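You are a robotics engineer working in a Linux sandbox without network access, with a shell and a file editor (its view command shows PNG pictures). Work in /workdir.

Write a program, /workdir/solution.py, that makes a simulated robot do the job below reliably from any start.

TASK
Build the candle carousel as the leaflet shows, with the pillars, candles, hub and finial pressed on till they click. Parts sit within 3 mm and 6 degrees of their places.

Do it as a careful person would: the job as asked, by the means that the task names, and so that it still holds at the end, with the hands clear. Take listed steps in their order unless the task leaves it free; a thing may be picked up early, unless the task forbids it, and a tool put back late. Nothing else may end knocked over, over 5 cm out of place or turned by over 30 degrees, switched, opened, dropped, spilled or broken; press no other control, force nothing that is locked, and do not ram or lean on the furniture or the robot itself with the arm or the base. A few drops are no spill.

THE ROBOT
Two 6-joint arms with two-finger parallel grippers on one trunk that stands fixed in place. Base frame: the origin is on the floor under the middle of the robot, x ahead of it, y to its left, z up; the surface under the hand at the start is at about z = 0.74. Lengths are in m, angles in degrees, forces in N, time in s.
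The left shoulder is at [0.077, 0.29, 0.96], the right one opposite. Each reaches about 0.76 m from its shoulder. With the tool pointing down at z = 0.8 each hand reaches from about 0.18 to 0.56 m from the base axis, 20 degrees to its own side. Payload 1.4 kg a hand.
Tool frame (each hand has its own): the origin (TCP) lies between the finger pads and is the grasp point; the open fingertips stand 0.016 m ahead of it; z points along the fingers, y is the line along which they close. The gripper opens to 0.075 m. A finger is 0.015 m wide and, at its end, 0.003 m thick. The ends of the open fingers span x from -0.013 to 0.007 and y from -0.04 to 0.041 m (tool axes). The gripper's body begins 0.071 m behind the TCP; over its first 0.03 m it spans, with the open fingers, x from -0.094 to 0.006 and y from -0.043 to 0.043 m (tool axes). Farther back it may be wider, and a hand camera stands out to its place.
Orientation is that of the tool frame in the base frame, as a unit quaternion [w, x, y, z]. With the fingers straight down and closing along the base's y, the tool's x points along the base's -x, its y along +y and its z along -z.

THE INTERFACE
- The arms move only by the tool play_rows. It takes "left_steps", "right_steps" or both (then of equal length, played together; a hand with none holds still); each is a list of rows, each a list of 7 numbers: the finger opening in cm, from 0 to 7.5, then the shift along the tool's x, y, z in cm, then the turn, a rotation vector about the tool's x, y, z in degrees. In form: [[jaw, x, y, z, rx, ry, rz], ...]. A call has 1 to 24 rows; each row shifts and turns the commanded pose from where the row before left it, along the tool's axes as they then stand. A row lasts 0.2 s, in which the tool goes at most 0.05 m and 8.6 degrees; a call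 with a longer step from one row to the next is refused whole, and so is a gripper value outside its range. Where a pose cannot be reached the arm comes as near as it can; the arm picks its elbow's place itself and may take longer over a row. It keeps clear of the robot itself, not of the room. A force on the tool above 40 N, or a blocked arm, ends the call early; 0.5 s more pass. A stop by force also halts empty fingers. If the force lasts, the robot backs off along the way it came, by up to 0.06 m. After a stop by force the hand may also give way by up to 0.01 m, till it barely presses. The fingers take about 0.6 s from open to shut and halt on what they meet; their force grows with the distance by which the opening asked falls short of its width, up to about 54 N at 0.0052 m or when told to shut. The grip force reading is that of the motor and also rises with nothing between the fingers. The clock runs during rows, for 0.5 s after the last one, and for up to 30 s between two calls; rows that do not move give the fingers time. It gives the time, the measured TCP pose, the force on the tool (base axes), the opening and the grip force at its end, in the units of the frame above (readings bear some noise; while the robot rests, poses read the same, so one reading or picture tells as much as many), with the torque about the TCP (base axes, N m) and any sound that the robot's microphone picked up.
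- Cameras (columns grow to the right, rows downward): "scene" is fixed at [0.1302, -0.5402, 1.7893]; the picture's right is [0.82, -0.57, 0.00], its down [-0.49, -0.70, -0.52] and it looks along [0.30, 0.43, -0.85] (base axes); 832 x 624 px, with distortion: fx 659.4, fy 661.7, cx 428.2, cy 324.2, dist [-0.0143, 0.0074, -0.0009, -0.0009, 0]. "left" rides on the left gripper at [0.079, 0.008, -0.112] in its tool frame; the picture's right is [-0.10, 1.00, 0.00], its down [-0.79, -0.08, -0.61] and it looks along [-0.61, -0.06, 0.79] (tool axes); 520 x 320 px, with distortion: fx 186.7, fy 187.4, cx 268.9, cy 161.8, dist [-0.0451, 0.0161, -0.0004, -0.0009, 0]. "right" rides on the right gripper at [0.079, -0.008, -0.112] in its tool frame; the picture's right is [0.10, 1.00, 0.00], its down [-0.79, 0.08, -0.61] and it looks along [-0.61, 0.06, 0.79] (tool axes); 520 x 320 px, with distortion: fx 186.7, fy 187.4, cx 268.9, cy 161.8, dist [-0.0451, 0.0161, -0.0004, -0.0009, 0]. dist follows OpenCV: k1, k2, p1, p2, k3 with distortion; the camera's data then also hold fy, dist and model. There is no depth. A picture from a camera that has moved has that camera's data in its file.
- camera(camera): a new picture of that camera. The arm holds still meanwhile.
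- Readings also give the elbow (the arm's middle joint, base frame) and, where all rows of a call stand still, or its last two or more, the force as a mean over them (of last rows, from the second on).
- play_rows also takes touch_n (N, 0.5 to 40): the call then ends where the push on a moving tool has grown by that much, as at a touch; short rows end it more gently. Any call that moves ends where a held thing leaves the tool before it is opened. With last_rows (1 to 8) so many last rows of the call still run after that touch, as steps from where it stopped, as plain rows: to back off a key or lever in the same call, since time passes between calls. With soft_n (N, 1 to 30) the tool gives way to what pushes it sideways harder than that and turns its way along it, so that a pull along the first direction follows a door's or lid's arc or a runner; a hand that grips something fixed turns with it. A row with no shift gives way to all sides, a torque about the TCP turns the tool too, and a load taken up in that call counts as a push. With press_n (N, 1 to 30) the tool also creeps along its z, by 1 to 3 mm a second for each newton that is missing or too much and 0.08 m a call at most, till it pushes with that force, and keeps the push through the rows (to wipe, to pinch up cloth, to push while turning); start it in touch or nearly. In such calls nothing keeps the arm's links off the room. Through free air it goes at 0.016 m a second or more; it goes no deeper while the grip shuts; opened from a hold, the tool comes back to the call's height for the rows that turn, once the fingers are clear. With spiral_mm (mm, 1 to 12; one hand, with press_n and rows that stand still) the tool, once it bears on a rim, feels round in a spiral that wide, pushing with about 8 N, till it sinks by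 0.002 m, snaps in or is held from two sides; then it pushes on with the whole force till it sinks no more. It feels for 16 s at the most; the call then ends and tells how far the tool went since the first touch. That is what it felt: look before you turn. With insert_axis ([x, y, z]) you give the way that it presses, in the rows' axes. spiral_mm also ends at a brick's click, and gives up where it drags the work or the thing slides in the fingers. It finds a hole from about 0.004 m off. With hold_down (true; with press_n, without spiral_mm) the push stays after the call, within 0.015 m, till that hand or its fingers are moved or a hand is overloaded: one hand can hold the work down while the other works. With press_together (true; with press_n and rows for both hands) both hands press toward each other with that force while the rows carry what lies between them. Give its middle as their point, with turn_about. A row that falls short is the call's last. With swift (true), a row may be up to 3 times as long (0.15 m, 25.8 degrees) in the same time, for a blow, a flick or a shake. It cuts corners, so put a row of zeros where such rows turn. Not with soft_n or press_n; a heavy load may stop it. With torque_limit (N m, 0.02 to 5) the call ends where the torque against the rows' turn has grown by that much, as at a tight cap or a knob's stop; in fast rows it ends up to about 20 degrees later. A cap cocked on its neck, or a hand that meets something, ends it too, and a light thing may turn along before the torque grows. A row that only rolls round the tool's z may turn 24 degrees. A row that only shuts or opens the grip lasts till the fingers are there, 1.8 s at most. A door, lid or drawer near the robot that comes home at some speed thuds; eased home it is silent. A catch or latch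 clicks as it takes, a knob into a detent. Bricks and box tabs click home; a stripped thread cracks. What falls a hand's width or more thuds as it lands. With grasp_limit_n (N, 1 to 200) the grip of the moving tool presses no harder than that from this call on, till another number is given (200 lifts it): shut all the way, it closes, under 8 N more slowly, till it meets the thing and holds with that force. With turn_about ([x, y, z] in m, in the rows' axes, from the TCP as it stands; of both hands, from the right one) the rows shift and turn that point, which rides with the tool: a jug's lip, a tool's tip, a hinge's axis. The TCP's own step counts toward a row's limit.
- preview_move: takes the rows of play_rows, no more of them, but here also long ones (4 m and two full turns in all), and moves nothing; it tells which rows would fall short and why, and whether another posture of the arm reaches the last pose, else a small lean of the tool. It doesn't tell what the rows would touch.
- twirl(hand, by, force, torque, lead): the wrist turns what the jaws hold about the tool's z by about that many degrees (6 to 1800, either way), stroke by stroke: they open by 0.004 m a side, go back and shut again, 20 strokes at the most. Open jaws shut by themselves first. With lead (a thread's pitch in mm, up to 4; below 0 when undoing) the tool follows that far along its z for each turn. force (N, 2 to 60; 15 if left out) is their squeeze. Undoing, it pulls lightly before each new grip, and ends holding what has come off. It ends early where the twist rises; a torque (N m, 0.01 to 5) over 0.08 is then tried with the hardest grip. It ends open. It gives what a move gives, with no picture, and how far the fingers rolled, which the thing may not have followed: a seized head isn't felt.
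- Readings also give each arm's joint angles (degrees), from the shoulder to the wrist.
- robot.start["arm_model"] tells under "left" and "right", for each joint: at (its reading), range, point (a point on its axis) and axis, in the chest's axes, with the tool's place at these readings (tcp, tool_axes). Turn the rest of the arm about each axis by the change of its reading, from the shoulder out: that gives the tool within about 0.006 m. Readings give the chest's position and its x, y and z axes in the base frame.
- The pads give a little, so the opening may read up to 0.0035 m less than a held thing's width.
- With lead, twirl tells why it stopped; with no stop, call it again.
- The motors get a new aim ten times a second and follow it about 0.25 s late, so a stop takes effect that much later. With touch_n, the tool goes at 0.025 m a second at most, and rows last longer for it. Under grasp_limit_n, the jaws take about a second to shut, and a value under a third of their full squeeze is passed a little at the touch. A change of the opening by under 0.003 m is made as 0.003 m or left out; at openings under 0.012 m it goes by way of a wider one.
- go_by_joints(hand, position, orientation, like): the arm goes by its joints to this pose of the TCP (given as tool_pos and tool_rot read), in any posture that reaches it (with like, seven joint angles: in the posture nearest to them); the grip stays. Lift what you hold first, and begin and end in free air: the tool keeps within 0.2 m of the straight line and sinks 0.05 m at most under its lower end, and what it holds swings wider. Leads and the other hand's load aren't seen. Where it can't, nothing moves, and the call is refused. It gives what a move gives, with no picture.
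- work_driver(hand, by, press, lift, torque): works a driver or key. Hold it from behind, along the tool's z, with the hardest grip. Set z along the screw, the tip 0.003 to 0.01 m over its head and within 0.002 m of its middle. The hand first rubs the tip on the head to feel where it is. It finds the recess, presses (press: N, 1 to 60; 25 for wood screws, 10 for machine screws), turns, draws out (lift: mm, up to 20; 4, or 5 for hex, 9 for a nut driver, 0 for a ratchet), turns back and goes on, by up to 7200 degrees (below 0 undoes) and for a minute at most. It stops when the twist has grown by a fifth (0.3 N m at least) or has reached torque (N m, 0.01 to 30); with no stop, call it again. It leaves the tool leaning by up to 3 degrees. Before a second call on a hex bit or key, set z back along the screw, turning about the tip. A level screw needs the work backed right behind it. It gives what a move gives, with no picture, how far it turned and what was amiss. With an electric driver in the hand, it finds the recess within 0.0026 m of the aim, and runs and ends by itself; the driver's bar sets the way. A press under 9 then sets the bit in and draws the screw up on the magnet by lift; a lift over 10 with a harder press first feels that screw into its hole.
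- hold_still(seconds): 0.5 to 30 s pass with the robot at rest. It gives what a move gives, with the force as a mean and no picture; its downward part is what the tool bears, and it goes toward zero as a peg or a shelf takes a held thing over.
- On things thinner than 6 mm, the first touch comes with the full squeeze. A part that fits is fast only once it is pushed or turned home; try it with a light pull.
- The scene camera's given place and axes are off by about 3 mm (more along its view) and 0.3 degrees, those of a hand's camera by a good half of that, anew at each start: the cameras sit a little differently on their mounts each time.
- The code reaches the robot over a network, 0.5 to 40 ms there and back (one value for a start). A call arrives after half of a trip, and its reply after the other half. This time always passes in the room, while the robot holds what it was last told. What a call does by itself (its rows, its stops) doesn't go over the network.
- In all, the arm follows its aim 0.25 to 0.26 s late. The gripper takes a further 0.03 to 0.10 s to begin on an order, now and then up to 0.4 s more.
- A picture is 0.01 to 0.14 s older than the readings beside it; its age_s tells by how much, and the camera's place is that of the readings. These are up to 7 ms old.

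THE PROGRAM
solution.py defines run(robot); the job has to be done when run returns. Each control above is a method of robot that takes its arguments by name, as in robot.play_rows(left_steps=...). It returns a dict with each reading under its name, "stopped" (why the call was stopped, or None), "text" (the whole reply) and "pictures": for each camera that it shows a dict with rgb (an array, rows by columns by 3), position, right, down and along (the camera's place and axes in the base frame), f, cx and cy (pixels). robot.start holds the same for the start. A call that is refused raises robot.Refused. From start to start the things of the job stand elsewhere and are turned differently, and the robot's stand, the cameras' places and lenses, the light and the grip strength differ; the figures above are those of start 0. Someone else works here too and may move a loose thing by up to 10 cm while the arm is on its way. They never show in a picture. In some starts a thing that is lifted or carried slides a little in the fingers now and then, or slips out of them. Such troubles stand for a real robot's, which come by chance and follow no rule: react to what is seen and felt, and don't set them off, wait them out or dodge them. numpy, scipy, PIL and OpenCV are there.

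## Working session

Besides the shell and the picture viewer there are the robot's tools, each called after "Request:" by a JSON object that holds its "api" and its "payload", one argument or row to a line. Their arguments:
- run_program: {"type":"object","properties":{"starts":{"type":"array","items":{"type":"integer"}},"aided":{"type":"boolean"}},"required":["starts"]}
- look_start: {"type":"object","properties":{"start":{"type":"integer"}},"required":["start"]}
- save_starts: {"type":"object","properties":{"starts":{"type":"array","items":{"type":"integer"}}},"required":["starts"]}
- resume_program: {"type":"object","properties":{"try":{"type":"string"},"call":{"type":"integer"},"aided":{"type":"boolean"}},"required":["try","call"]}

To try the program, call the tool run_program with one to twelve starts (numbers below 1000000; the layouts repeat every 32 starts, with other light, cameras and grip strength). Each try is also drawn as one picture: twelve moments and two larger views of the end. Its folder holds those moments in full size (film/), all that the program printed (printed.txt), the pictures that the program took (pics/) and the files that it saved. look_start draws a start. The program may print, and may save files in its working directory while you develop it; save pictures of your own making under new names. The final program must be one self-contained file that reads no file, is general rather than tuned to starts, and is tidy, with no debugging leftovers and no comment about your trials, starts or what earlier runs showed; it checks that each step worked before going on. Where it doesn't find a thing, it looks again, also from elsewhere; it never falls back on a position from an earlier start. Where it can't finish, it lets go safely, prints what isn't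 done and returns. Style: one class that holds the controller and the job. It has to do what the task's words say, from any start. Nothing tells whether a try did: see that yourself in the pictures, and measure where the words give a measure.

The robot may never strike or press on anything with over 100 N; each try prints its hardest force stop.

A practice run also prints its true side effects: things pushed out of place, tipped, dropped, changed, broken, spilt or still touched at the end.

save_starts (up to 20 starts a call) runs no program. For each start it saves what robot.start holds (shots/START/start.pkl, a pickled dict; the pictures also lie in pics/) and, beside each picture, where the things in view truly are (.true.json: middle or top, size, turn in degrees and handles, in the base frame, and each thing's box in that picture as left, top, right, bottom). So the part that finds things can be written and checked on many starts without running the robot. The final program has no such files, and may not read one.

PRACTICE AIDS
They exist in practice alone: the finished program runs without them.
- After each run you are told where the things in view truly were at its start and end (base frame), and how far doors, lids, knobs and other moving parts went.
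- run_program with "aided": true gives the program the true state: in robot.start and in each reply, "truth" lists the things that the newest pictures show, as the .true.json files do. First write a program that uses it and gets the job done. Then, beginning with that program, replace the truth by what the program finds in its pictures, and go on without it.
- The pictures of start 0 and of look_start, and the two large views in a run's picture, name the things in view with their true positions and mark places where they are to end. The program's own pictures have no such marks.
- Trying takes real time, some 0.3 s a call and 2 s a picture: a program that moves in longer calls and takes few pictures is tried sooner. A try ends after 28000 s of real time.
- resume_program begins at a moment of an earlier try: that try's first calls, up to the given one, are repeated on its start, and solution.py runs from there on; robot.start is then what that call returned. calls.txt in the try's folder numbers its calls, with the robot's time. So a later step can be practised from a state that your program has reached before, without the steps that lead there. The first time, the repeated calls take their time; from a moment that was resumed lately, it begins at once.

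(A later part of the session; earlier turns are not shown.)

```bash
cd /workdir && cat src/c_camera.py src/d_fit.py src/e_body.py src/e2_grips.py
```

```text
from b2_parts import *
# ---------------------------------------------------------------- frames and cameras


@dataclass(eq=False)
class Frame:
    """A pose in a parent frame: an anchor, nudged by an error that has its rows in the joint estimate.

    A frame with a shape is a thing; `seat` is the place in the carousel that the thing fills.
    """
    anchor: np.ndarray
    parent: "Frame" = None
    kind: str = ""
    shape: Shape = None
    rows: np.ndarray = field(default_factory=lambda: np.zeros(0, int))
    error: np.ndarray = field(default_factory=lambda: np.zeros(0))
    basis: np.ndarray = field(default_factory=lambda: np.zeros((6, 0)))
    seat: object = None

    @property
    def local(self):
        return nudged(self.anchor, self.basis @ self.error) if len(self.error) else self.anchor

    @property
    def T(self):
        return self.local if self.parent is None else self.parent.T @ self.local


def spread(shift, turn, height=None, yaw=None):
    """Standard deviations from mm and degrees; height and yaw may differ from the rest."""
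    return np.array([shift * MM, shift * MM, (shift if height is None else height) * MM,
                     turn * DEG, turn * DEG, (turn if yaw is None else yaw) * DEG])


def lineage(frame):
    """The frame and its ancestors, each with its parent's and its own pose in the base frame."""
    above = lineage(frame.parent) if frame.parent is not None else []
    outer = above[0][2] if above else np.eye(4)
    return [(frame, outer, outer @ frame.local)] + above


@dataclass(eq=False)
class View:
    """One picture with its lens and its camera (axes: right, down, along)."""
    image: np.ndarray
    K: np.ndarray
    dist: np.ndarray
    camera: Frame
    cache: dict = field(default_factory=dict)

    @property
    def T(self):
        return self.camera.T


def camera_pose(picture):
    u, _, v = np.linalg.svd(np.column_stack([picture[axis] for axis in ("right", "down", "along")]))
    return pose(picture["position"], u @ v)


def balanced(rgb):
    """The picture with exposure and colour cast evened out on the table top."""
    image = np.asarray(rgb, np.float32)
    few = image[::4, ::4].reshape(-1, 3) + 1
    greenness = np.log(few[:, 1] ** 2 / (few[:, 0] * few[:, 2]))
    top = few[(greenness > 0.25) & (greenness < 0.7) & (few[:, 1] > 1.03 * few[:, 0]) & (few[:, 1] > 60)]
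    return image * (COLOURS[TABLE, 0] / np.median(top, 0)).astype(np.float32) if len(top) > 100 else image


def make_view(picture, camera):
    K = np.array([[picture["f"], 0, picture["cx"]], [0, picture.get("fy", picture["f"]), picture["cy"]], [0, 0, 1]])
    return View(balanced(picture["rgb"]), K, np.array(picture.get("dist", np.zeros(5)), float), camera)


def to_pixels(view, local):
    """Pixels of points given in the camera's axes; points behind it land outside the picture."""
    depth = np.maximum(local[..., 2], 1e-3)
    x, y = np.clip(local[..., 0] / depth, -2.2, 2.2), np.clip(local[..., 1] / depth, -2.2, 2.2)
    x = np.where(depth > 5e-3, x, 2.2)
    k1, k2, p1, p2, k3 = view.dist
    r = x * x + y * y
    radial = 1 + r * (k1 + r * (k2 + r * k3))
    u = view.K[0, 0] * (x * radial + 2 * p1 * x * y + p2 * (r + 2 * x * x)) + view.K[0, 2]
    v = view.K[1, 1] * (y * radial + p1 * (r + 2 * y * y) + 2 * p2 * x * y) + view.K[1, 2]
    return np.stack([u, v], -1)


def project(view, points):
    return to_pixels(view, apply(inv(view.T), points))


def pixel_rays(view, pixels):
    flat = cv2.undistortPoints(np.asarray(pixels, float).reshape(-1, 1, 2), view.K, view.dist).reshape(-1, 2)
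    return unit(np.c_[flat, np.ones(len(flat))]) @ view.T[:3, :3].T


def in_picture(view, pixels, border=3):
    height, width = view.image.shape[:2]
    return ((pixels >= border) & (pixels <= [width - 1 - border, height - 1 - border])).all(-1)


def sample(image, pixels):
    """Bilinear samples of an image at an array of pixels."""
    flat = pixels.reshape(-1, 2).astype(np.float32)
    grid = np.resize(flat, (len(flat) // 256 + 1, 256, 2))
    values = cv2.remap(image, grid, None, cv2.INTER_LINEAR, borderMode=cv2.BORDER_REPLICATE)
    return values.reshape(-1, *image.shape[2:])[:len(flat)].reshape(pixels.shape[:-1] + image.shape[2:])


def gradients(view, blur):
    """Colour gradients along the picture's columns and rows."""
    if blur not in view.cache:
        smooth = cv2.GaussianBlur(view.image, (0, 0), blur)
        view.cache[blur] = [cv2.Scharr(smooth, -1, *order) / 32 for order in ((1, 0), (0, 1))]
    return view.cache[blur]
from c_camera import *
# ---------------------------------------------------------------- fitting outlines to pictures


@dataclass
class Outline:
    """The visible edge samples of one thing in one view, with the colour step expected at each."""
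    view: View
    thing: Frame
    points: np.ndarray
    normals: np.ndarray
    filters: np.ndarray
    index: np.ndarray
    offsets: np.ndarray = None
    trust: np.ndarray = None


def shade(material, normal):
    upness = np.clip(normal[:, 2:], -0.4, 1)
    return COLOURS[material, 1] + upness * (COLOURS[material, 0] - COLOURS[material, 1])


def outlines(view, wanted, things, pitch=2.5):
    """Outlines of the wanted things, as far as the other things leave them in sight."""
    things = list(things) + [thing for thing in wanted if thing not in things]
    solids = [(thing.shape, thing.T) for thing in things]
    eye, parts = view.T[:3, 3], []
    for thing in wanted:
        T = solids[things.index(thing)][1]
        points, tangents = outline_points(thing.shape, apply(inv(T), eye))
        spots = apply(T, points)
        pixels = project(view, spots)
        along = project(view, spots + 1e-4 * tangents @ T[:3, :3].T) - pixels
        density = np.linalg.norm(along, axis=1) * thing.shape.spacing / 1e-4 / pitch
        keep = np.flatnonzero((np.diff(np.floor(np.cumsum(np.minimum(density, 1))), prepend=0) > 0)
                              & in_picture(view, pixels))
        parts.append((keep, points[keep], spots[keep], pixels[keep], unit(along[keep]) @ [[0, 1], [-1, 0]],
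                      np.full(len(keep), things.index(thing))))
    if not parts or not sum(len(part[0]) for part in parts):
        return []
    index, points, spots, pixels, normals, owner = (np.concatenate(column) for column in zip(*parts))
    seen = cast(solids, eye, unit(spots - eye))[0] > np.linalg.norm(spots - eye, axis=1) - 1.5 * MM
    index, points, pixels, normals, owner = (a[seen] for a in (index, points, pixels, normals, owner))
    if not len(index):
        return []
    sides = [cast(solids, eye, pixel_rays(view, pixels + step * normals)) for step in (-1.2, 1.2)]
    before, after = (shade(side[2], side[3]) for side in sides)
    step, level = after - before, (after + before) / 2
    size = np.linalg.norm(level, axis=1, keepdims=True)
    along_level = (step * level).sum(1, keepdims=True) * level / size ** 2
    filters = step - 0.8 * along_level
    contrast = (filters * step).sum(1)
    good = contrast > (0.085 * size[:, 0] + 3) ** 2
    good &= (sides[0][1] == owner) | (sides[1][1] == owner)
    for side in sides:
        good &= (side[1] == owner) | ~np.isin(side[2], (DARK, OTHER))
    filters = filters / np.maximum(contrast, 1e-9)[:, None]
    chosen = [(thing, good & (owner == things.index(thing))) for thing in wanted]
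    return [Outline(view, thing, points[rows], normals[rows], filters[rows], index[rows])
            for thing, rows in chosen if rows.any()]


def edge_strength(outline, pixels, blur):
    """How much of its expected colour step each sample meets at these pixels (sample by trial)."""
    across, down = (sample(g, pixels) for g in gradients(outline.view, blur))
    slope = across * outline.normals[:, None, :1] + down * outline.normals[:, None, 1:]
    return np.einsum("ntc,nc->nt", slope, outline.filters) * 2.5 * math.hypot(blur, 1.1)


def outline_pixels(outline):
    return project(outline.view, apply(outline.thing.T, outline.points))


def match(outline, reach):
    """Find the best fitting edge within about `reach` pixels of each sample."""
    steps = np.arange(-reach - 1.5, reach + 1.51, 0.5)
    pixels = outline_pixels(outline)[:, None] + steps[:, None] * outline.normals[:, None]
    strength = edge_strength(outline, pixels, 0.6)
    left, mid, right = strength[:, :-2], strength[:, 1:-1], strength[:, 2:]
    merit = np.where((mid >= left) & (mid > right), np.clip(mid, 0, 0.7), 0)
    k, i = (merit * np.exp(-0.5 * (steps[1:-1] / reach) ** 2)).argmax(1), np.arange(len(merit))
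    left, mid, right = left[i, k], mid[i, k], right[i, k]
    outline.offsets = steps[k + 1] + 0.25 * np.clip((right - left) / np.maximum(2 * mid - left - right, 1e-6), -1, 1)
    outline.trust = np.clip((merit[i, k] - 0.15) / 0.4, 0, 1)


def pixel_rates(outline):
    """For each frame that moves this outline in its picture: pixels along the normals per unit of its error."""
    view = outline.view
    chain, eyes = lineage(outline.thing), lineage(view.camera)
    spots, R = apply(chain[0][2], outline.points), eyes[0][2][:3, :3]
    local = apply(inv(eyes[0][2]), spots)
    here = to_pixels(view, local)
    rate = np.stack([((to_pixels(view, local + 1e-5 * axis) - here) * outline.normals).sum(1)
                     for axis in (X, Y, Z)], 1) @ R.T / 1e-5
    rates = {}
    for sign, line in ((1, chain), (-1, eyes)):
        for frame, outer, T in line:
            block = np.c_[rate @ outer[:3, :3], np.cross(spots - T[:3, 3], rate) @ outer[:3, :3]]
            rates[frame] = rates.get(frame, 0) + sign * block @ frame.basis
    return rates


def edge_equations(found, free, reach):
    """The outlines matched to edges: rates by the free frames' errors, offsets in pixels, and trust."""
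    blocks = []
    for outline in found:
        match(outline, reach)
        rates = pixel_rates(outline)
        blocks.append(np.hstack([rates.get(frame, np.zeros((len(outline.points), len(frame.rows))))
                                 for frame in free]))
    return (np.vstack(blocks), *(np.concatenate([getattr(o, name) for o in found]) for name in ("offsets", "trust")))


def agreement(found, thing=None):
    """The share of edge samples that lie on a fitting edge, and how many samples there are."""
    hits = [o.trust * (np.abs(o.offsets) < 1.0) for o in found if thing is None or o.thing is thing]
    hits = np.concatenate(hits) if hits else np.zeros(0)
    return (float(hits.mean()) if len(hits) else 0.0), len(hits)


def best_turn(view, found, degrees):
    """The turn of the camera about its own axes at which the outlines meet most edges."""
    local = [apply(inv(view.T) @ o.thing.T, o.points) for o in found]
    ticks = np.arange(-degrees, degrees + 0.01, 0.6)
    turns = np.array([(a, b, c) for a in ticks for b in ticks if a * a + b * b <= degrees ** 2 + 0.1
                      for c in (-0.4 * degrees, 0, 0.4 * degrees)]) * DEG
    matrices = Rotation.from_rotvec(turns).as_matrix()
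    merit = sum(np.clip(edge_strength(o, to_pixels(view, np.einsum("nj,tjk->ntk", points, matrices)), 1.5),
                        0, 0.7).sum(0) for o, points in zip(found, local))
    return turns[(merit * (1 - 0.15 * (turns ** 2).sum(1) / (degrees * DEG) ** 2)).argmax()]
from d_fit import *
# ---------------------------------------------------------------- the robot's body and its clearance

# Sections of a finger in mm: z, the range of x, and how far its faces lie outside the jaw's gap.
FINGER = np.array([(16, -6.3, 3.8, 0, 3.3), (-5, -22.4, 3, 0, 7.3), (-53.5, -76, 7.8, 4.9, 21), (-72, -90, 8, 5, 23)])
TRUNK = make_shape([cone for y in (-300, 300) for cone in lathe([(866, 55), (990, 55)], DARK, (60, y))],
                   [box(-100, 166, -430, 430, 700, 866, DARK)], 100)
FAR = 0.04      # a clearance that counts as free


def finger_shape(sign):
    rings = [[(x0, sign * inner, z), (x1, sign * inner, z), (x1, sign * outer, z), (x0, sign * outer, z)]
             for z, x0, x1, inner, outer in FINGER]
    return make_shape([], [(np.array(b + a), DARK) for a, b in zip(rings, rings[1:])], 2)


def finger_balls():
    """Balls (x, y, z, radius) that fill the finger on the +y side of a shut gripper."""
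    balls = []
    for z in (14.3, 10, 5, -1, -8, -17, -28, -42, -60):
        x0, x1, inner, outer = (np.interp(-z, -FINGER[:, 0], column) for column in FINGER.T[1:])
        radius = (outer - inner) / 2
        count = round((x1 - x0) / (2 * radius + 3)) + 1
        balls += [(x, inner + radius, z, radius) for x in np.linspace(x0 + radius, x1 - radius, count)]
    return np.array(balls) * MM


FINGER_SHAPES = [finger_shape(1), finger_shape(-1)]
PALM_SHAPE = make_shape([], [box(-94, 6, -43, 43, -100, -64, DARK)], 4)
FINGER_BALLS = finger_balls()
HAND_BALLS = np.array([(x, y, -83, 20) for x in (-82, -57, -32, -8) for y in (-32, 0, 32)]
                      + [(-44, 0, z, 36) for z in (-115, -145, -175)]
                      + [(x, 0, -122, 14) for x in (0, 20, 40, 60)] + [(85, 0, -120, 27)]) * MM


def hand_balls(opening):
    finger = FINGER_BALLS + [0, opening / 2, 0, 0]
    return np.vstack([finger, finger * [1, -1, 1, 1], HAND_BALLS])


def load_balls(load):
    """Balls on the edges of a held thing, in tool axes."""
    points = outline_points(load.shape, X)[0]
    points = points[np.unique((points / (7 * MM)).round(), axis=0, return_index=True)[1]]
    return np.c_[apply(load.local, points), np.full(len(points), 2 * MM)]


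def body_balls(arm, q, balls):
    """Centres (posture by ball) and radii of the balls that ride on the tool and of those on the links."""
    points, axes, T = linkage(arm, q)
    shoulder, elbow, knuckle, centre = (points[:, k] for k in (1, 2, 3, 4))
    links = [(elbow + share * (shoulder - elbow), 55) for share in (0, 0.3)]
    links += [(knuckle + share * (elbow - knuckle), 50) for share in (0, 0.25, 0.5, 0.75)]
    links += [(centre + 0.055 * axes[:, 4], 42), ((centre + knuckle) / 2 + 0.055 * axes[:, 4], 42)]
    riding = balls[:, :3] @ T[:, :3, :3].transpose(0, 2, 1) + T[:, None, :3, 3]
    return (np.concatenate([riding, np.stack([p for p, _ in links], 1)], 1),
            np.r_[balls[:, 3], [r * MM for _, r in links]])


def distance(shape, points):
    """How far points in its own frame lie outside a shape (an underestimate near sharp corners)."""
    best = np.full(len(points), np.inf)
    radial = {}
    for x, y, z0, z1, r0, r1, material in shape.cones:
        if material != HOLE:
            if (x, y) not in radial:
                radial[x, y] = np.hypot(points[:, 0] - x, points[:, 1] - y)
            level = np.clip(points[:, 2], z0, z1)
            out = radial[x, y] - r0 - (r1 - r0) * (level - z0) / (z1 - z0)
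            best = np.minimum(best, np.hypot(np.maximum(out, 0), points[:, 2] - level))
    for planes in shape.planes[shape.hull_material != HOLE]:
        best = np.minimum(best, (points @ planes[:, :3].T + planes[:, 3]).max(1))
    return best


def clearance(centres, radii, solids):
    """For each posture, the least gap (up to FAR) between its balls and the table or the (shape, pose) pairs."""
    gaps = np.minimum(centres[..., 2] - TABLE_Z - radii, FAR)
    flat, radii = centres.reshape(-1, 3), np.broadcast_to(radii, gaps.shape).ravel()
    gaps, xs = gaps.ravel(), np.ascontiguousarray(flat.T)
    for shape, T in solids:
        outline = apply(T, shape.edge_points)
        low, high = outline.min(0) - FAR, outline.max(0) + FAR
        near = np.flatnonzero((xs[2] - radii < high[2]) & (np.abs(2 * xs[1] - low[1] - high[1])
                                                          < high[1] - low[1] + 2 * radii))
        near = near[np.abs(2 * xs[0, near] - low[0] - high[0]) < high[0] - low[0] + 2 * radii[near]]
        if len(near):
            gaps[near] = np.minimum(gaps[near], distance(shape, apply(inv(T), flat[near])) - radii[near])
    return gaps.reshape(centres.shape[:2]).min(1)


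PARKED = np.array([-55, -5, 75, 65, 90, 0]) * DEG
BULK = np.array([(0, 0, -10, 50), (-45, 0, -65, 75), (-44, 0, -150, 45), (85, 0, -120, 35)]) * MM


def stride_for(room):
    return np.clip(0.008 + 0.9 * room, 0.01, 0.042)


def posture_path(arm, corners):
    """Postures along straight lines in joint space, and a length in which the tool's turn counts too."""
    q = np.vstack([corners[0]] + [np.linspace(a, b, math.ceil(np.abs((b - a) * LEVERS).sum() / 0.025) + 2)[1:]
                                  for a, b in zip(corners, corners[1:])])
    T = linkage(arm, q)[2]
    turns = np.linalg.norm(np.diff(T[:, :3, :3], axis=0), axis=(1, 2)) / math.sqrt(2)
    steps = np.maximum(np.linalg.norm(np.diff(T[:, :3, 3], axis=0), axis=1), 0.3 * turns)
    return q, np.r_[0, np.cumsum(np.maximum(steps, 0.2 * np.abs(np.diff(q, axis=0)).max(1)) + 1e-6)]


LEVERS = np.array([0.5, 0.4, 0.35, 0.2, 0.15, 0.1])


def via_postures(arm, start, goal):
    """Batches of ever more roundabout choices of postures to pass between two poses."""
    def within_reach(*tools):
        q, slack = joints_for(arm, np.array(tools))
        return [list(q)] if slack.min() > 3 * DEG else []

    def lifted(T, height, back):
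        return raised(T, height) @ pose(-back * Z)

    plans = [[]]
    for top in (0, 0.87, 0.95, 1.02):
        for back in (0, 0.06):
            plans += within_reach(*(lifted(T, max(0.03, top - T[2, 3] - back), back) for T in (start, goal)))
    yield plans
    rng, ends = np.random.default_rng(0), joints_for(arm, np.array([start, goal]))[0]
    for _ in range(5):
        plans = []
        for _ in range(40):
            out, back = (within_reach(lifted(T, *rng.uniform(0, (0.16, 0.1)))) for T in (start, goal))
            middle = ends[0] + rng.random(6) * (ends[1] - ends[0]) + rng.normal(0, 12 * DEG, 6)
            middle[1:3] += rng.random() * (PARKED[1:3] - middle[1:3])
            middle = np.clip(middle, JOINT_RANGE[:, 0] + 8 * DEG, JOINT_RANGE[:, 1] - 8 * DEG)
            plans.append(sum(out, []) + [middle] + sum(back, []))
        yield plans
from e_body import *
# ---------------------------------------------------------------- ways to hold the parts

ALL_ROUND = np.arange(24) * 15 * DEG
PITCHES = np.arange(-130, 131, 10) * DEG
JAW_PLAY = 14 * MM
HOVER = 40 * MM


@dataclass
class Spot:
    """Where a part may be held (mm), and how wide it is there; `heading` is None where it is round."""
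    point: tuple
    width: float
    depth: float = 3        # how far ahead of the TCP the point lies
    cost: float = 0
    heading: float = None


SPOTS = {
    "turntable": [Spot((0, 0, 100), 14.2), Spot((0, 0, 123), 16.2, cost=0.1), Spot((0, 0, 165), 7.4, cost=0.6)],
    "tree": [Spot((0, 0, 24), 24, 7), Spot((0, 0, 37), 22, 7, 0.3)],
    "pillar": [Spot((0, 0, 85), 15.8), Spot((0, 0, 110), 16.5, cost=0.3)],
    "candle": [Spot((0, 0, 45), 13.8), Spot((0, 0, 57), 13.8, 6, 0.3)],
    "yoke": [Spot((0, 0, 19), 27.4, 9)] + [Spot(tuple(polar(45, a, 7)), 29.6, 11, 0.8, a + turn)
                                           for a in THIRDS + 90 * DEG for turn in (0, math.pi)],
    "hub": [Spot((0, 0, 20), 56, 7)],
    "vane": [Spot((x, 0, 5.4), 9.8, depth, cost + 0.1 * (depth - 9), turn)
             for x, cost in ((8, 0), (22, 0.3)) for depth in (9, 12) for turn in (0, math.pi)],
    "finial": [Spot((0, 0, 22), 19, 9), Spot((0, 0, 22), 19, 5, 0.1)],
}


def grip_poses(spot, pitches=PITCHES):
    """The tool's poses in the part's frame that hold it at this spot."""
    return pose(np.array(spot.point) * MM, hand_axes(spot.heading or 0, pitches)) @ pose((2 * MM, 0, -spot.depth * MM))


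def backed(tools, distance=HOVER):
    return tools @ pose(-distance * Z)
```

```bash
cd /workdir && cat src/f_control.py src/h_plan.py dev.py exp.py mock.py show.py solution.py build.py
```

```text
from e_body import *
# ---------------------------------------------------------------- the controller and the job

WIDE = 0.075


class Trouble(Exception):
    """A step that did not work as planned."""


@dataclass(eq=False)
class Arm:
    name: str
    foot: np.ndarray
    hand: Frame                 # anchored at the reading
    camera: Frame
    fingers: list
    command: np.ndarray
    jaw: float = WIDE
    opening: float = WIDE
    joints: np.ndarray = None
    load: Frame = None


class Carousel:
    """Finds the kit's parts, builds the carousel from them and checks each step."""

    def __init__(self, robot):
        self.robot = robot
        self.state, self.covariance, self.used = np.zeros(330), np.zeros((330, 330)), 0
        self.things, self.robot_parts = [], []
        self.arms = [self.make_arm(name, robot.start) for name in HANDS]
        self.scene = self.track(Frame(camera_pose(robot.start["pictures"]["scene"])), spread(3, 0.3, 4))
        self.read(robot.start)

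    def make_arm(self, name, start):
        reading = tool_pose(start, name)
        hand = self.track(Frame(reading), ARM_SPREAD)
        hand.error[6:10] = SAG
        camera = self.track(Frame(inv(reading) @ camera_pose(start["pictures"][name]), hand), spread(1.8, 0.2))
        fingers = [Frame(pose(), hand, "finger", shape) for shape in FINGER_SHAPES]
        self.robot_parts += fingers + [Frame(pose(), hand, "palm", PALM_SHAPE)]
        foot = np.add(start["chest position"], start["arm_model"][name]["point"][0])
        return Arm(name, foot, hand, camera, fingers, reading)

    # ------------------------------------------------------------ the joint estimate

    def track(self, frame, deviations):
        """Let the frame's error start afresh at zero with these standard deviations."""
        if not len(frame.rows):
            frame.rows = np.arange(self.used, self.used + len(deviations))
            frame.error, frame.basis = self.state[self.used:self.used + len(deviations)], np.eye(6, len(deviations))
            self.used += len(deviations)
        frame.error[:] = self.covariance[frame.rows] = self.covariance[:, frame.rows] = 0
        self.loosen(frame, deviations)
        return frame

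    def loosen(self, frame, deviations):
        self.covariance[frame.rows, frame.rows] += deviations ** 2

    def assume(self, thing, T, parent, deviations, pivot=None):
        """Take the thing to have pose T and to move with that parent; it may be turned about its pivot."""
        thing.parent, thing.anchor = parent, T if parent is None else inv(parent.T) @ T
        self.track(thing, deviations)
        thing.basis[:3, 3:] = skew(thing.anchor[:3, :3] @ (thing.shape.centre if pivot is None else pivot))

    def doubt(self, frame):
        """Standard deviations of the frame's pose in its parent."""
        return np.sqrt(np.diag(frame.basis @ self.covariance[np.ix_(frame.rows, frame.rows)] @ frame.basis.T))

    def fit(self, views, wanted, free, reaches, prior=None):
        """Move the free frames till the wanted things' outlines lie on the pictures' edges.

        Returns the outlines, and the rows and information with which `learn` narrows the covariance.
        """
        rows = np.concatenate([frame.rows for frame in free])
        prior = self.state.copy() if prior is None else prior
        spread_of, found, information = self.covariance[np.ix_(rows, rows)], [], np.zeros((len(rows), len(rows)))
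        for stage, reach in enumerate(reaches):
            if stage % 2 == 0:
                found = [o for view in views for o in outlines(view, wanted, self.things + self.robot_parts)]
            for _ in range(2 if found else 0):
                rates, offsets, trust = edge_equations(found, free, reach)
                drift = (self.state - prior)[rows]
                offsets = offsets + rates @ drift
                for scale in (reach, 0.5 * reach, max(0.6, 0.3 * reach)):
                    weight = trust / (1 + ((offsets - rates @ drift) / scale) ** 2) ** 2 / max(1, reach / 2) ** 2
                    information = rates.T @ (rates * weight[:, None])
                    gain = np.linalg.solve(np.eye(len(rows)) + information @ spread_of, rates.T @ (weight * offsets))
                    drift = spread_of @ gain
                self.state[:] = prior + self.covariance[:, rows] @ gain
        for outline in found:
            match(outline, 1.5)
        return found, (rows, information)

    def learn(self, rows, information):
        columns = self.covariance[:, rows]
        self.covariance -= columns @ np.linalg.solve(np.eye(len(rows)) + information @ columns[rows],
                                                     information) @ columns.T
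        self.covariance = (self.covariance + self.covariance.T) / 2

    # ------------------------------------------------------------ moving

    def read(self, reply):
        """Take over the readings of both arms."""
        for arm in self.arms:
            joints = np.delete(reply[arm.name + "_joint angles"], 2) * DEG
            if arm.joints is not None:
                rows, kept = arm.hand.rows[-6:], math.exp(-np.linalg.norm(joints - arm.joints) / (25 * DEG))
                self.state[rows] *= kept
                self.covariance[rows] *= kept
                self.covariance[:, rows] *= kept
                self.covariance[rows, rows] += (1 - kept ** 2) * SLACK ** 2
            arm.joints, arm.opening = joints, reply[arm.name + "_opening"]
            arm.hand.anchor, arm.hand.basis = tool_pose(reply, arm.name), error_basis(arm, joints)
            for finger, sign in zip(arm.fingers, (1, -1)):
                finger.anchor = pose(sign * arm.opening / 2 * Y)

    def play(self, arm, targets, **options):
        """Command the tool through these poses, one row each. Returns the last reply."""
        for first in range(0, len(targets), 24):
            rows = []
            for T in targets[first:first + 24]:
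                step = inv(arm.command) @ T
                row = np.r_[100 * arm.jaw, 100 * step[:3, 3], rotvec(step[:3, :3]) / DEG].round(2)
                arm.command = arm.command @ pose(row[1:4] / 100, rot(row[4:] * DEG))
                rows.append(row.tolist())
            reply = self.robot.play_rows(**{arm.name + "_steps": rows}, **options)
            self.read(reply)
            if reply["stopped"] or "out of reach" in reply["text"]:
                arm.command = arm.hand.anchor
                if not options:
                    raise Trouble(f"the {arm.name} arm was held up")
                break
        return reply

    def line(self, arm, target, stride):
        """Commanded poses on the straight way to a target."""
        way = gap(arm.command, target)
        count = math.ceil(max(np.linalg.norm(way[:3]) / stride, np.linalg.norm(way[3:]) / (4 * DEG), 0.5))
        return list(nudged(arm.command, np.linspace(0, 1, count + 1)[1:, None] * way))

    def glide(self, arm, goal, stride=0.012, **options):
        """Move the tool straight to a true pose."""
        return self.play(arm, self.line(arm, reading_for(arm, goal), stride), **options)

    def set_jaw(self, arm, jaw):
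        arm.jaw = min(jaw, WIDE)
        self.play(arm, [arm.command])

    def settle(self, arm, goal, across=0.5 * MM, along=1.5 * MM, point=np.zeros(3), tries=6):
        """Creep till a point that rides with the tool is where it would be at the goal, despite friction."""
        for _ in range(tries):
            miss = apply(goal, point) - apply(arm.hand.T, point)
            if np.linalg.norm(miss[:2]) < across and abs(miss[2]) < along:
                break
            turn = 0.5 * gap(arm.hand.T, goal)[3:]
            shift = miss * (1, 1, 0.8) - np.cross(turn, goal[:3, :3] @ point)
            self.play(arm, self.line(arm, nudged(arm.command, np.r_[shift, turn]), 0.006))

    def solids(self, arm, ignored=()):
        """What the arm has to keep clear of."""
        return [(TRUNK, pose())] + [(thing.shape, thing.T) for thing in self.things
                                    if thing is not arm.load and thing not in ignored]

    def room(self, arm, q, balls, solids):
        """The arm's clearance from the solids and from the other arm in each of these postures."""
        other = self.arms[1 - self.arms.index(arm)]
        centres, radii = body_balls(arm, q, balls)
        theirs, their_radii = body_balls(other, other.joints[None], BULK)
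        ours, our_radii = body_balls(arm, q, BULK)
        apart = np.linalg.norm(ours[:, :, None] - theirs[0], axis=-1) - our_radii[:, None] - their_radii
        return np.minimum(clearance(centres, radii, solids), apart.min((1, 2)))

    def route(self, arm, goal):
        """A clear way to a true pose, as postures with their clearances."""
        balls = hand_balls(max(arm.jaw, arm.opening))
        balls = np.vstack([balls, load_balls(arm.load)]) if arm.load else balls
        solids, start = self.solids(arm), arm.hand.T
        first, last = joints_for(arm, np.array([start, goal]))[0]
        ends = self.room(arm, np.array([first, last]), balls, solids)
        for plans in via_postures(arm, start, goal):
            paths = [posture_path(arm, [first, *vias, last]) for vias in plans]
            rooms = np.split(self.room(arm, np.vstack([q for q, _ in paths]), balls, solids),
                             np.cumsum([len(q) for q, _ in paths])[:-1])
            options = []
            for (q, travelled), room in zip(paths, rooms):
                away = np.maximum(np.array([travelled, travelled[-1] - travelled]) - 0.06, 0)
                needed = np.minimum((np.minimum(ends - 2 * MM, 0.8 * ends)[:, None] + 0.15 * away).min(0), 14 * MM)
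                if (room >= needed).all():
                    options.append(((np.diff(travelled) / stride_for(room[1:])).sum(), q, travelled, room))
            if options:
                return min(options, key=lambda option: option[0])[1:]
        raise Trouble(f"no clear way for the {arm.name} arm")

    def travel(self, arm, goal):
        """Move to a true pose around whatever stands in the way, slowly where there is little room."""
        q, travelled, room = self.route(arm, goal)
        stride = np.minimum(stride_for(room), 0.012 + 0.4 * np.minimum(travelled, travelled[-1] - travelled))
        clock = np.r_[0, np.cumsum(np.diff(travelled) / np.minimum(stride[1:], stride[:-1]))]
        ticks = np.linspace(0, clock[-1], math.ceil(clock[-1] + 0.01) + 1)[1:]
        q = np.stack([np.interp(ticks, clock, column) for column in q.T], 1)
        self.play(arm, list(reading_for(arm, linkage(arm, q)[2])))
        arm.command = nudged(arm.command, 0.3 * gap(arm.command, arm.hand.anchor))

    def park(self, arm):
        if np.abs(arm.joints - PARKED).max() > 10 * DEG:
            self.travel(arm, linkage(arm, PARKED)[2])

    # ------------------------------------------------------------ looking

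    def picture(self, arm=None):
        name = arm.name if arm else "scene"
        return make_view(self.robot.camera(camera=name)["pictures"][name], arm.camera if arm else self.scene)

    def look(self, arm=None):
        """Take a picture and bring the estimate into line with it."""
        view, prior = self.picture(arm), self.state.copy()
        wanted = [thing for thing in self.things if thing.kind != "leaflet"] + (arm.fingers if arm and not arm.load else [])
        free = list({frame: 0 for end in wanted + [view.camera] for frame, _, _ in lineage(end) if len(frame.rows)})
        for thing in self.things:
            self.loosen(thing, spread(0.1, 0.05, 0.03))
        unsure = self.doubt(arm.hand)[3:].max() / DEG if arm else 0
        if unsure > 0.6:
            fixed = [thing for thing in wanted if thing.parent is not arm.hand]
            turn = best_turn(view, outlines(view, fixed, self.things + self.robot_parts, 6), min(6, 2.5 * unsure))
            nudge = gap(arm.hand.T, view.T @ pose(R=rot(turn)) @ inv(arm.camera.local))
            pull = self.covariance[:, arm.hand.rows] @ arm.hand.basis.T
            self.state += pull @ np.linalg.solve(arm.hand.basis @ pull[arm.hand.rows], nudge)
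        found, evidence = self.fit([view], wanted, free, (6, 4, 3, 2, 1.5) if unsure > 0.6 else (4, 3, 2, 1.5), prior)
        self.learn(*evidence)
        view.cache["found"] = found
        return view
    # ------------------------------------------------------------ choosing grips

    def rate(self, arm, tools, width, solids, rise=HOVER, own=()):
        """The cost of each tool pose, come down to from above with open jaws; infinite where it cannot be."""
        costs, flat = np.full(tools.shape[:-2], np.inf), tools.reshape(-1, 4, 4)
        lowest = (flat[:, 2, :3] @ HAND_BALLS[:, :3].T + flat[:, 2, 3:] - HAND_BALLS[:, 3]).min(1)
        both = np.stack([flat, backed(flat), raised(flat, rise)])
        chosen = np.flatnonzero((lowest > TABLE_Z) & (joints_for(arm, both)[1].min(0) > -4 * DEG))
        if len(chosen):
            slack = joints_for(arm, reading_for(arm, both[:, chosen]))[1].min(0)
            chosen, slack = chosen[slack > 2 * DEG], slack[slack > 2 * DEG]
        if len(chosen):
            q, balls = joints_for(arm, both[:, chosen])[0], hand_balls(min(width * MM + JAW_PLAY, WIDE))
            room = clearance(*body_balls(arm, q[0], balls), solids + list(own))
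            for postures in q[1:]:
                clear = room > 0.5 * MM
                room[clear] = np.minimum(room[clear], clearance(*body_balls(arm, postures[clear], balls), solids))
            wrist = np.abs(q[0, :, 4] - math.pi / 2) / (70 * DEG)
            cost = 2 * np.exp(-slack / (6 * DEG)) + 3 * np.exp(-room / (3 * MM)) + 2 * wrist ** 4
            costs.reshape(-1)[chosen] = np.where(room > 0.5 * MM, cost, np.inf)
        return costs
"""development helpers: logging subclass, overlays"""
import sys,os,time,pickle; sys.path.insert(0,'/workdir')
from job import *
np.set_printoptions(precision=1,suppress=True,linewidth=190)
SHAPES.setdefault('leaflet',make_shape([],[box(-160,60,-220,220,0,240,OTHER)],100))
def draw(view,things,scale=2,crop=None,only=None,col=(0,255,255)):
    im=cv2.resize(np.clip(view.image[...,::-1],0,255).astype(np.uint8),None,fx=scale,fy=scale,interpolation=cv2.INTER_CUBIC)
    eye=view.T[:3,3]; solids=[(t.shape,t.T) for t in things]
    for t,(sh,T) in zip(things,solids):
        if only is not None and t not in only: continue
        p,_=outline_points(sh,apply(inv(T),eye)); p=apply(T,p)
        uv=project(view,p); ok=in_picture(view,uv)
        if not ok.any(): continue
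        p=p[ok];uv=uv[ok]
        dep=cast(solids,eye,unit(p-eye))[0]
        for u in uv[dep>np.linalg.norm(p-eye,axis=1)-1e-3]:
            x,y=np.round((u+0.5)*scale-0.5).astype(int); im[y:y+1+(scale>4),x:x+1+(scale>4)]=col
    if crop is not None:
        x,y,w=crop; pad=int(w*scale)+2
        im=cv2.copyMakeBorder(im,pad,pad,pad,pad,0); x0=int((np.clip(x,0,view.image.shape[1])-w/2)*scale)+pad;y0=int((np.clip(y,0,view.image.shape[0])-w/2)*scale)+pad
        im=im[y0:y0+int(w*scale),x0:x0+int(w*scale)]
    return im
def tile(ims,cols,out='/workdir/v/m.png'):
    h=max(i.shape[0] for i in ims);w=max(i.shape[1] for i in ims);rows=(len(ims)+cols-1)//cols
    M=np.zeros((rows*h,cols*w,3),np.uint8)
    for k,i in enumerate(ims): M[k//cols*h:k//cols*h+i.shape[0],k%cols*w:k%cols*w+i.shape[1]]=i
    cv2.imwrite(out,M)
def extra(r):
    std=('t:','left_','right_','chest','left joints','right joints')
    return ' | '.join(l for l in r['text'].split('\n') if l and not l.startswith(std))
def mm(d): return np.r_[d[:3]/MM,d[3:]/DEG]
class Counted:
    def __init__(s,r): s.r=r; s.calls=0; s.start=r.start; s.Refused=r.Refused; s.spent=0
    def __getattr__(s,n):
        f=getattr(s.r,n)
        def g(*a,**k):
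            s.calls+=1; t=time.time()
            try: return f(*a,**k)
            finally: s.spent+=time.time()-t
        return g
class _P(pickle.Pickler):
    def persistent_id(s,o):
        if isinstance(o,Shape):
            for k,v in _shapes().items():
                if v is o: return k
class _U(pickle.Unpickler):
    def persistent_load(s,k): return _shapes()[k]
def _shapes(): return {**SHAPES,'f0':FINGER_SHAPES[0],'f1':FINGER_SHAPES[1],'palm':PALM_SHAPE}
class Dev(Carousel):
    def checkpoint(s,name):
        d={k:v for k,v in s.__dict__.items() if k not in('robot','f','last')}; d['calls']=s.robot.calls
        _P(open(f'{name}.ck','wb')).dump(d); s.p('CHECKPOINT',name,'call',s.robot.calls,'real %.0f robot %.0f'%(time.time()-s.t0,s.robot.spent))
    @classmethod
    def restore(c,robot,path):
        s=c.__new__(c); s.__dict__.update(_U(open(path,'rb')).load()); s.robot=Counted(robot); s.robot.calls=s.calls; s.f=open('log.txt','w'); s.t0=time.time(); os.makedirs('looks',exist_ok=True)
        seen=set()
        def walk(o):
            if id(o) in seen: return
            seen.add(id(o))
            if isinstance(o,Frame) and len(o.rows): o.error=s.state[o.rows[0]:o.rows[-1]+1]
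            if isinstance(o,(list,tuple,set)): [walk(x) for x in o]
            elif isinstance(o,dict): [walk(x) for x in list(o.values())+list(o)]
            elif hasattr(o,'__dataclass_fields__') and not isinstance(o,Shape): [walk(x) for x in vars(o).values()]
        walk([v for k,v in s.__dict__.items() if k not in('robot','f')])
        return s
    verbose=True
    def __init__(s,robot):
        s.f=open('log.txt','w'); s.n=0; s.t0=time.time(); s.t=0; os.makedirs('looks',exist_ok=True)
        super().__init__(Counted(robot))
    def p(s,*a): print(f'[{s.t:.0f}]',*a,file=s.f,flush=True)
    def play(s,arm,targets,**o):
        r=super().play(arm,targets,**o); s.t=r['t']; s.last=r
        if s.verbose or extra(r): s.p(' play',arm.name[0],len(targets),o or '','at',arm.hand.T[:3,3]/MM,'lag',mm(gap(arm.command,arm.hand.anchor)),'F',r[arm.name+'_ft_force'],'w',round(arm.opening/MM,1),extra(r))
        return r
    def picture(s,arm=None):
        v=super().picture(arm); s.n+=1; v.cache['n']=s.n; return v
    def snap(s,v,tag=''):
        th=s.things+s.robot_parts
        pickle.dump(dict(image=np.clip(v.image,0,255).astype(np.uint8),K=v.K,dist=v.dist,T=v.T,tag=tag,things=[(t.kind,t.T) for t in th],hands=[a.hand.T for a in s.arms]),open(f'looks/{v.cache["n"]:03d}.pkl','wb'))
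    def look(s,arm=None,*a,**k):
        before=arm.hand.T if arm else s.scene.T; t=time.time()
        v=super().look(arm,*a,**k); f=v.cache['found']
        s.p('LOOK',v.cache['n'],arm.name if arm else 'scene','moved',mm(gap(before,arm.hand.T if arm else s.scene.T)),'%.2fs'%(time.time()-t),' '.join('%s %.2f/%d'%(o.thing.kind[:4],*agreement([o])) for o in f if len(o.points)>15 and (agreement([o])[0]<.55 or arm and o.thing is arm.load)))
        s.snap(v); return v
def load_look(path):
    d=pickle.load(open(path,'rb')); v=View(d['image'].astype(np.float32),d['K'],d['dist'],Frame(d['T'])); th=[];k=0
    for kind,T in d['things']:
        sh=FINGER_SHAPES[k%2] if kind=='finger' else PALM_SHAPE if kind=='palm' else SHAPES[kind]; k+=kind=='finger'
        th.append(Frame(T,None,kind,sh))
    return v,th,d
"""experiment helpers for start 0 with a known world"""
from dev import *
class Exp(Dev):
    def world0(s):
        W=pickle.load(open('/workdir/world0.pkl','rb')); s.W={}
        for k,(kind,T) in W.items():
            t=Frame(T,None,kind,SHAPES[kind]); flat=kind in('base','rack','tray','block','yoke','hub')
            s.assume(t,T,None,spread(1,0,0,1) if flat else spread(1,1,.5)); s.things.append(t); s.W[k]=t
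        s.things.append(Frame(pose((.9,0.08,.74)),None,'leaflet',SHAPES['leaflet']))
        s.track(s.things[-1],spread(0,0))
        s.L,s.R=s.arms
    def calibrate(s,arm):
        sg=-SIDE[arm.name]
        for p,hd,pt in (((.40,.15,1.0),-25,20),((.42,.3,.98),30,20),((.45,.10,.99),-70,30),((.4,.0,1.0),-35,50)):
            s.travel(arm,pose((p[0],sg*p[1],p[2]),hand_axes(sg*hd*DEG,pt*DEG))); s.look(arm)
        s.p('err',arm.hand.error[:10]/DEG,arm.hand.error[10:13]/MM,arm.hand.error[16:19]/MM,'mount',mm(arm.camera.error))
    def best(s,arm,part,goals,spot,pitches,rise=HOVER,spins=ALL_ROUND):
        G=grip_poses(spot,np.array(pitches)*DEG); sp=spin(ALL_ROUND) if spot.heading is None else np.eye(4)[None]
        A=(part.T@sp)[:,None]@G; a=s.rate(arm,A,spot.width,s.solids(arm,[part]),own=[(part.shape,part.T)])
        B=(goals[:,None]@spin(spins)).reshape(-1,4,4)[:,None]@G; b=s.rate(arm,B,spot.width,s.solids(arm,[part]),rise)
        c=a.min(0)+b.min(0); k=c.argmin(); s.p('best',a.min(0),b.min(0),pitches[k]); assert np.isfinite(c[k])
        return inv(part.T)@A[a[:,k].argmin(),k],B[b[:,k].argmin(),k]
    def grab(s,arm,part,G,spot,lift=.04,**o):
        arm.jaw=min(WIDE,spot.width*MM+JAW_PLAY); s.travel(arm,backed(part.T@G)); s.look(arm)
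        s.glide(arm,backed(part.T@G,.003),.008); s.settle(arm,part.T@G,1*MM,1*MM); s.look(arm); s.settle(arm,part.T@G,1*MM,1*MM)
        s.p('before grip',mm(gap(arm.hand.T,part.T@G)))
        arm.jaw=0; s.play(arm,[arm.command],**o)
        pt=np.array(spot.point)*MM; L=inv(arm.hand.T)@part.T; c=apply(L,pt)
        n=L[:3,:3]@G[:3,1] if spot.heading is not None else unit(Y-L[:3,2]*L[1,2])
        Rn=swing(n,Y)@L[:3,:3]; L=pose(c*[1,0,1]-Rn@pt,Rn)
        s.assume(part,arm.hand.T@L,arm.hand,np.array([1*MM,.4*MM,1*MM,1*DEG,2.5*DEG,1*DEG]),pt); arm.load=part
        s.glide(arm,raised(arm.hand.T,lift),.008); s.look(arm)
    def tool_for(s,arm,seatT,tool,free=True):
        """tool pose that puts the load at the seat, near the planned tool pose"""
        L=arm.load.local
        if free: seatT=seatT@spin(yaw_of(inv(seatT)@tool@L))
        return seatT@inv(L)
    def observe(s,arm,point,dist=.2):
        """put the other arm's camera to look at point from the side"""
        o=s.arms[1-s.arms.index(arm)]; rng=np.random.default_rng(0); n=3000
        az=rng.uniform(-np.pi,np.pi,n); T=pose(np.zeros(3),hand_axes(az,rng.uniform(0,1.2,n)))
        cam=T@o.camera.local; d=rng.uniform(.17,.3,n); aimdir=cam[:,:3,:3]@unit(np.array([0,-.3,1]))
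        T[:,:3,3]=point-d[:,None]*aimdir-cam[:,:3,3]
        q,sl=joints_for(o,T); ok=sl>8*DEG; T,q,d,aimdir=T[ok],q[ok],d[ok],aimdir[ok]
        room=s.room(o,q,hand_balls(WIDE),s.solids(o)); mine=unit(point-arm.camera.T[:3,3])
        c=d*5+abs(aimdir@arm.hand.T[:3,0])+abs(aimdir[:,2])+np.where(room>.02,0,99)
        s.p('observe',c.min()); s.travel(o,T[c.argmin()]); return o
    def put(s,arm,host,at,tool,depth,click=False,free=True,tip=np.zeros(3),spy=True,first=True,yawsearch=0):
        """at: pose of the part in host when it just touches"""
        part=arm.load
        seat=lambda: host.T@at
        goal=lambda h: s.tool_for(arm,raised(seat(),h),tool,free)
        off=lambda: apply(part.T,tip)-apply(seat(),tip)
        pt=lambda: apply(part.local,tip)
        if first:
            s.travel(arm,goal(.025)); s.look(arm)
        s.glide(arm,goal(.003),.006); s.settle(arm,goal(.004),1.2*MM,3*MM,pt()); s.look(arm); s.p('off',off()/MM,'load',mm(gap(part.anchor,part.local)),'+-',mm(s.doubt(part)))
        if spy:
            o=s.observe(arm,apply(part.T,tip)+.02*Z); s.look(o); s.p('off by other',off()/MM,'load',mm(gap(part.anchor,part.local)))
        s.settle(arm,goal(.004),.7*MM,3*MM,pt()); v=s.verbose; s.verbose=False; ok=False
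        for k in range(24):
            extra=polar(.0005*math.sqrt(max(0,k-3)),k*2.4); miss=extra-off()
            d=gap(arm.hand.T,goal(0)); turn=.5*d[3:]+Z*yawsearch*(k>3)*DEG*math.sin(k*1.3)
            down=reading_for(arm,goal(-.007))[2,3]-arm.command[2,3]
            shift=np.r_[.8*miss[:2],down]-np.cross(turn,arm.hand.T[:3,:3]@pt())*[1,1,0]
            s.play(arm,s.line(arm,nudged(arm.command,np.r_[shift,turn]),.003))
            s.p('  feel',k,off()/MM,'yaw %.1f'%(d[5]/DEG),s.last[arm.name+'_ft_force'])
            if off()[2]<-.0025: ok=True; break
            if k%8==7: s.loosen(part,spread(.5,.5)); s.look(arm)
        if not ok: s.p('FAILED'); s.verbose=v; return False
        if depth is None: s.verbose=v; return True
        base=arm.command
        for extra in ([.008] if not click else [.01,.02,.03,.045,.06,.075]):
            down=reading_for(arm,goal(-depth-extra))[2,3]-arm.command[2,3]
            r=s.play(arm,s.line(arm,raised(arm.command,down),.004)); s.p('  push',extra,off()/MM,r[arm.name+'_ft_force'],'tilt %.1f'%(tilt_of(part.T)/DEG))
            if 'click' in r['text']: break
        up=arm.hand.anchor[2,3]-.003-arm.command[2,3]; s.play(arm,s.line(arm,raised(arm.command,max(up,0)),.008)); s.verbose=v
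        s.loosen(part,spread(1,1)); s.loosen(s.W['base'],spread(1,0,0,.5)); s.look(arm)
        if spy: s.look(o)
        s.p('seated?',off()/MM)
        arm.jaw=min(WIDE,arm.opening+.014); s.play(arm,[arm.command]); s.assume(part,part.T,host,spread(1,1.5,1,3),tip); arm.load=None
        s.glide(arm,backed(arm.hand.T)); s.look(arm)
        if spy: s.look(o); s.park(o)
        s.p('FINAL',part.kind,part.local[:3,3]/MM,'tilt %.1f'%(tilt_of(part.local)/DEG),'off',off()/MM); return True
    def do(s,arm,name,si,pitches,host,at,depth,click=False,lift=.04,spins=ALL_ROUND,**k):
        part=s.W[name]; spot=SPOTS[part.kind][si]; s.p('=====',name)
        G,tool=s.best(arm,part,(host.T@raised(at,-(depth or 0)))[None],spot,pitches,HOVER+(depth or 0),spins)
        s.grab(arm,part,G,spot,lift); s.p('width',arm.opening/MM); s.tool=tool
        return s.put(arm,host,at,tool,depth,click,**k)
def P(xy,z): return pose(np.r_[xy,z]*MM)
"""kinematic stand-in for the robot: catches crashes before a real run. Pictures are blank."""
import pickle,sys,os,copy; sys.path.insert(0,'/workdir')
from job import *
from types import SimpleNamespace as NS
class Mock:
    class Refused(Exception): pass
    def __init__(s,n=0):
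        s.start=pickle.load(open(f'/workdir/shots/{n}/start.pkl','rb')); s.r={k:v for k,v in s.start.items() if k!='pictures'}
        s.cmd={h:tool_pose(s.start,h) for h in HANDS}; s.arm={h:NS(name=h,foot=np.add(s.start['chest position'],s.start['arm_model'][h]['point'][0])) for h in HANDS}
        s.r['text']=''; s.calls=0
    def play_rows(s,left_steps=None,right_steps=None,**o):
        s.calls+=1
        for h,rows in(('left',left_steps),('right',right_steps)):
            if not rows: continue
            assert 1<=len(rows)<=24
            for r in rows:
                assert np.linalg.norm(r[1:4])<=5 and np.linalg.norm(r[4:])<=8.6 and 0<=r[0]<=7.5,r
                s.cmd[h]=s.cmd[h]@pose(np.array(r[1:4])/100,rot(np.array(r[4:])*DEG))
                q,room=joints_for(s.arm[h],s.cmd[h])
                if room<-3*DEG: print('mock: out of range',h,q/DEG)
            s.r[h+'_tool_pos']=s.cmd[h][:3,3].tolist(); s.r[h+'_tool_rot']=np.roll(Rotation.from_matrix(s.cmd[h][:3,:3]).as_quat(),1).tolist()
            s.r[h+'_joint angles']=np.insert(q/DEG,2,0).tolist(); s.r[h+'_opening']=max(r[0]/100,.012); n=len(rows)
        s.r['t']+=.5+.2*n
        return dict(s.r)
    def hold_still(s,seconds): return dict(s.r)
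    def camera(s,camera): return dict(pictures={camera:s.start['pictures'][camera]|dict(rgb=np.full_like(s.start['pictures'][camera]['rgb'],100))})
if __name__=='__main__':
    import solution,time; os.makedirs('/tmp/mock',exist_ok=True); os.chdir('/tmp/mock'); t=time.time(); m=Mock(int(sys.argv[1]) if len(sys.argv)>1 else 0); solution.run(m); print('mock ok',m.calls,m.r['t'],time.time()-t)
"""show.py run cols scale n[:kind[:width]] ... -> v/m.png (suffix r on n = raw)"""
from dev import *
import glob
run=glob.glob(f'/workdir/runs/{int(sys.argv[1]):03d}_*')[0]; cols=int(sys.argv[2]); sc=float(sys.argv[3]); ims=[]
for a in sys.argv[4:]:
    a=a.split(':'); raw=a[0].endswith('r'); v,th,d=load_look(f'{run}/looks/{int(a[0].rstrip("r")):03d}.pkl'); crop=None
    if len(a)>1:
        if a[1]=='tcp': p=min((H[:3,3] for H in d['hands']),key=lambda p:np.linalg.norm(project(v,p)-v.K[:2,2])+1000*np.linalg.norm(p-v.T[:3,3]))
        elif a[1] in 'LR': p=d['hands']['LR'.index(a[1])][:3,3]
        else:
            k=a[1].rstrip('0123456789'); t=[t for t in th if t.kind==k][int(a[1][len(k):] or 0)]; p=apply(t.T,t.shape.centre)
        crop=(*project(v,p),int(a[2]) if len(a)>2 else 120)
    im=draw(v,th,sc,crop,only=[] if raw else None); cv2.putText(im,a[0],(3,14),0,.5,(255,255,255)); ims.append(im)
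tile(ims,cols)
import sys; sys.path.insert(0,'/workdir')
from exp import *
def run(robot):
    s=Exp(robot); s.world0(); R,L=s.R,s.L; W=s.W; base=W['base']; s.verbose=False
    s.park(L); s.look(); s.calibrate(R); s.park(R); s.calibrate(L); s.park(L); s.checkpoint('cal')
    assert s.do(R,'turntable',1,[30,40,50],base,P((0,0),24.5),.022,lift=.06); s.checkpoint('turntable')
    for k in range(3):
        assert s.do(R,f'pillar{k}',0,[30,40,50],base,P(PILLAR_SPOTS[k],16),.01,True,spy=k==0); s.checkpoint(f'pillar{k}')
    assert s.do(R,'candle0',0,[10,20,30,40,50],base,P(CUP_SPOTS[2],31),.012,True); s.checkpoint('candle0')
"""concatenate src/*.py into job.py"""
import glob,re
order='a_geometry a2_kinematics b_shapes b2_parts c_camera d_fit d2_detect e_body e2_grips f_control g_find h_plan i_job'.split()
import os
out=[]
for n in order:
    p=f'/workdir/src/{n}.py'
    if not os.path.exists(p): continue
    s=re.sub(r'^from \w+ import \*\n','',open(p).read()).strip('\n')
    out.append(('\n' if s.startswith(' ') else '\n\n')*bool(out)+s+'\n')
open('/workdir/job.py','w').write(''.join(out))
```

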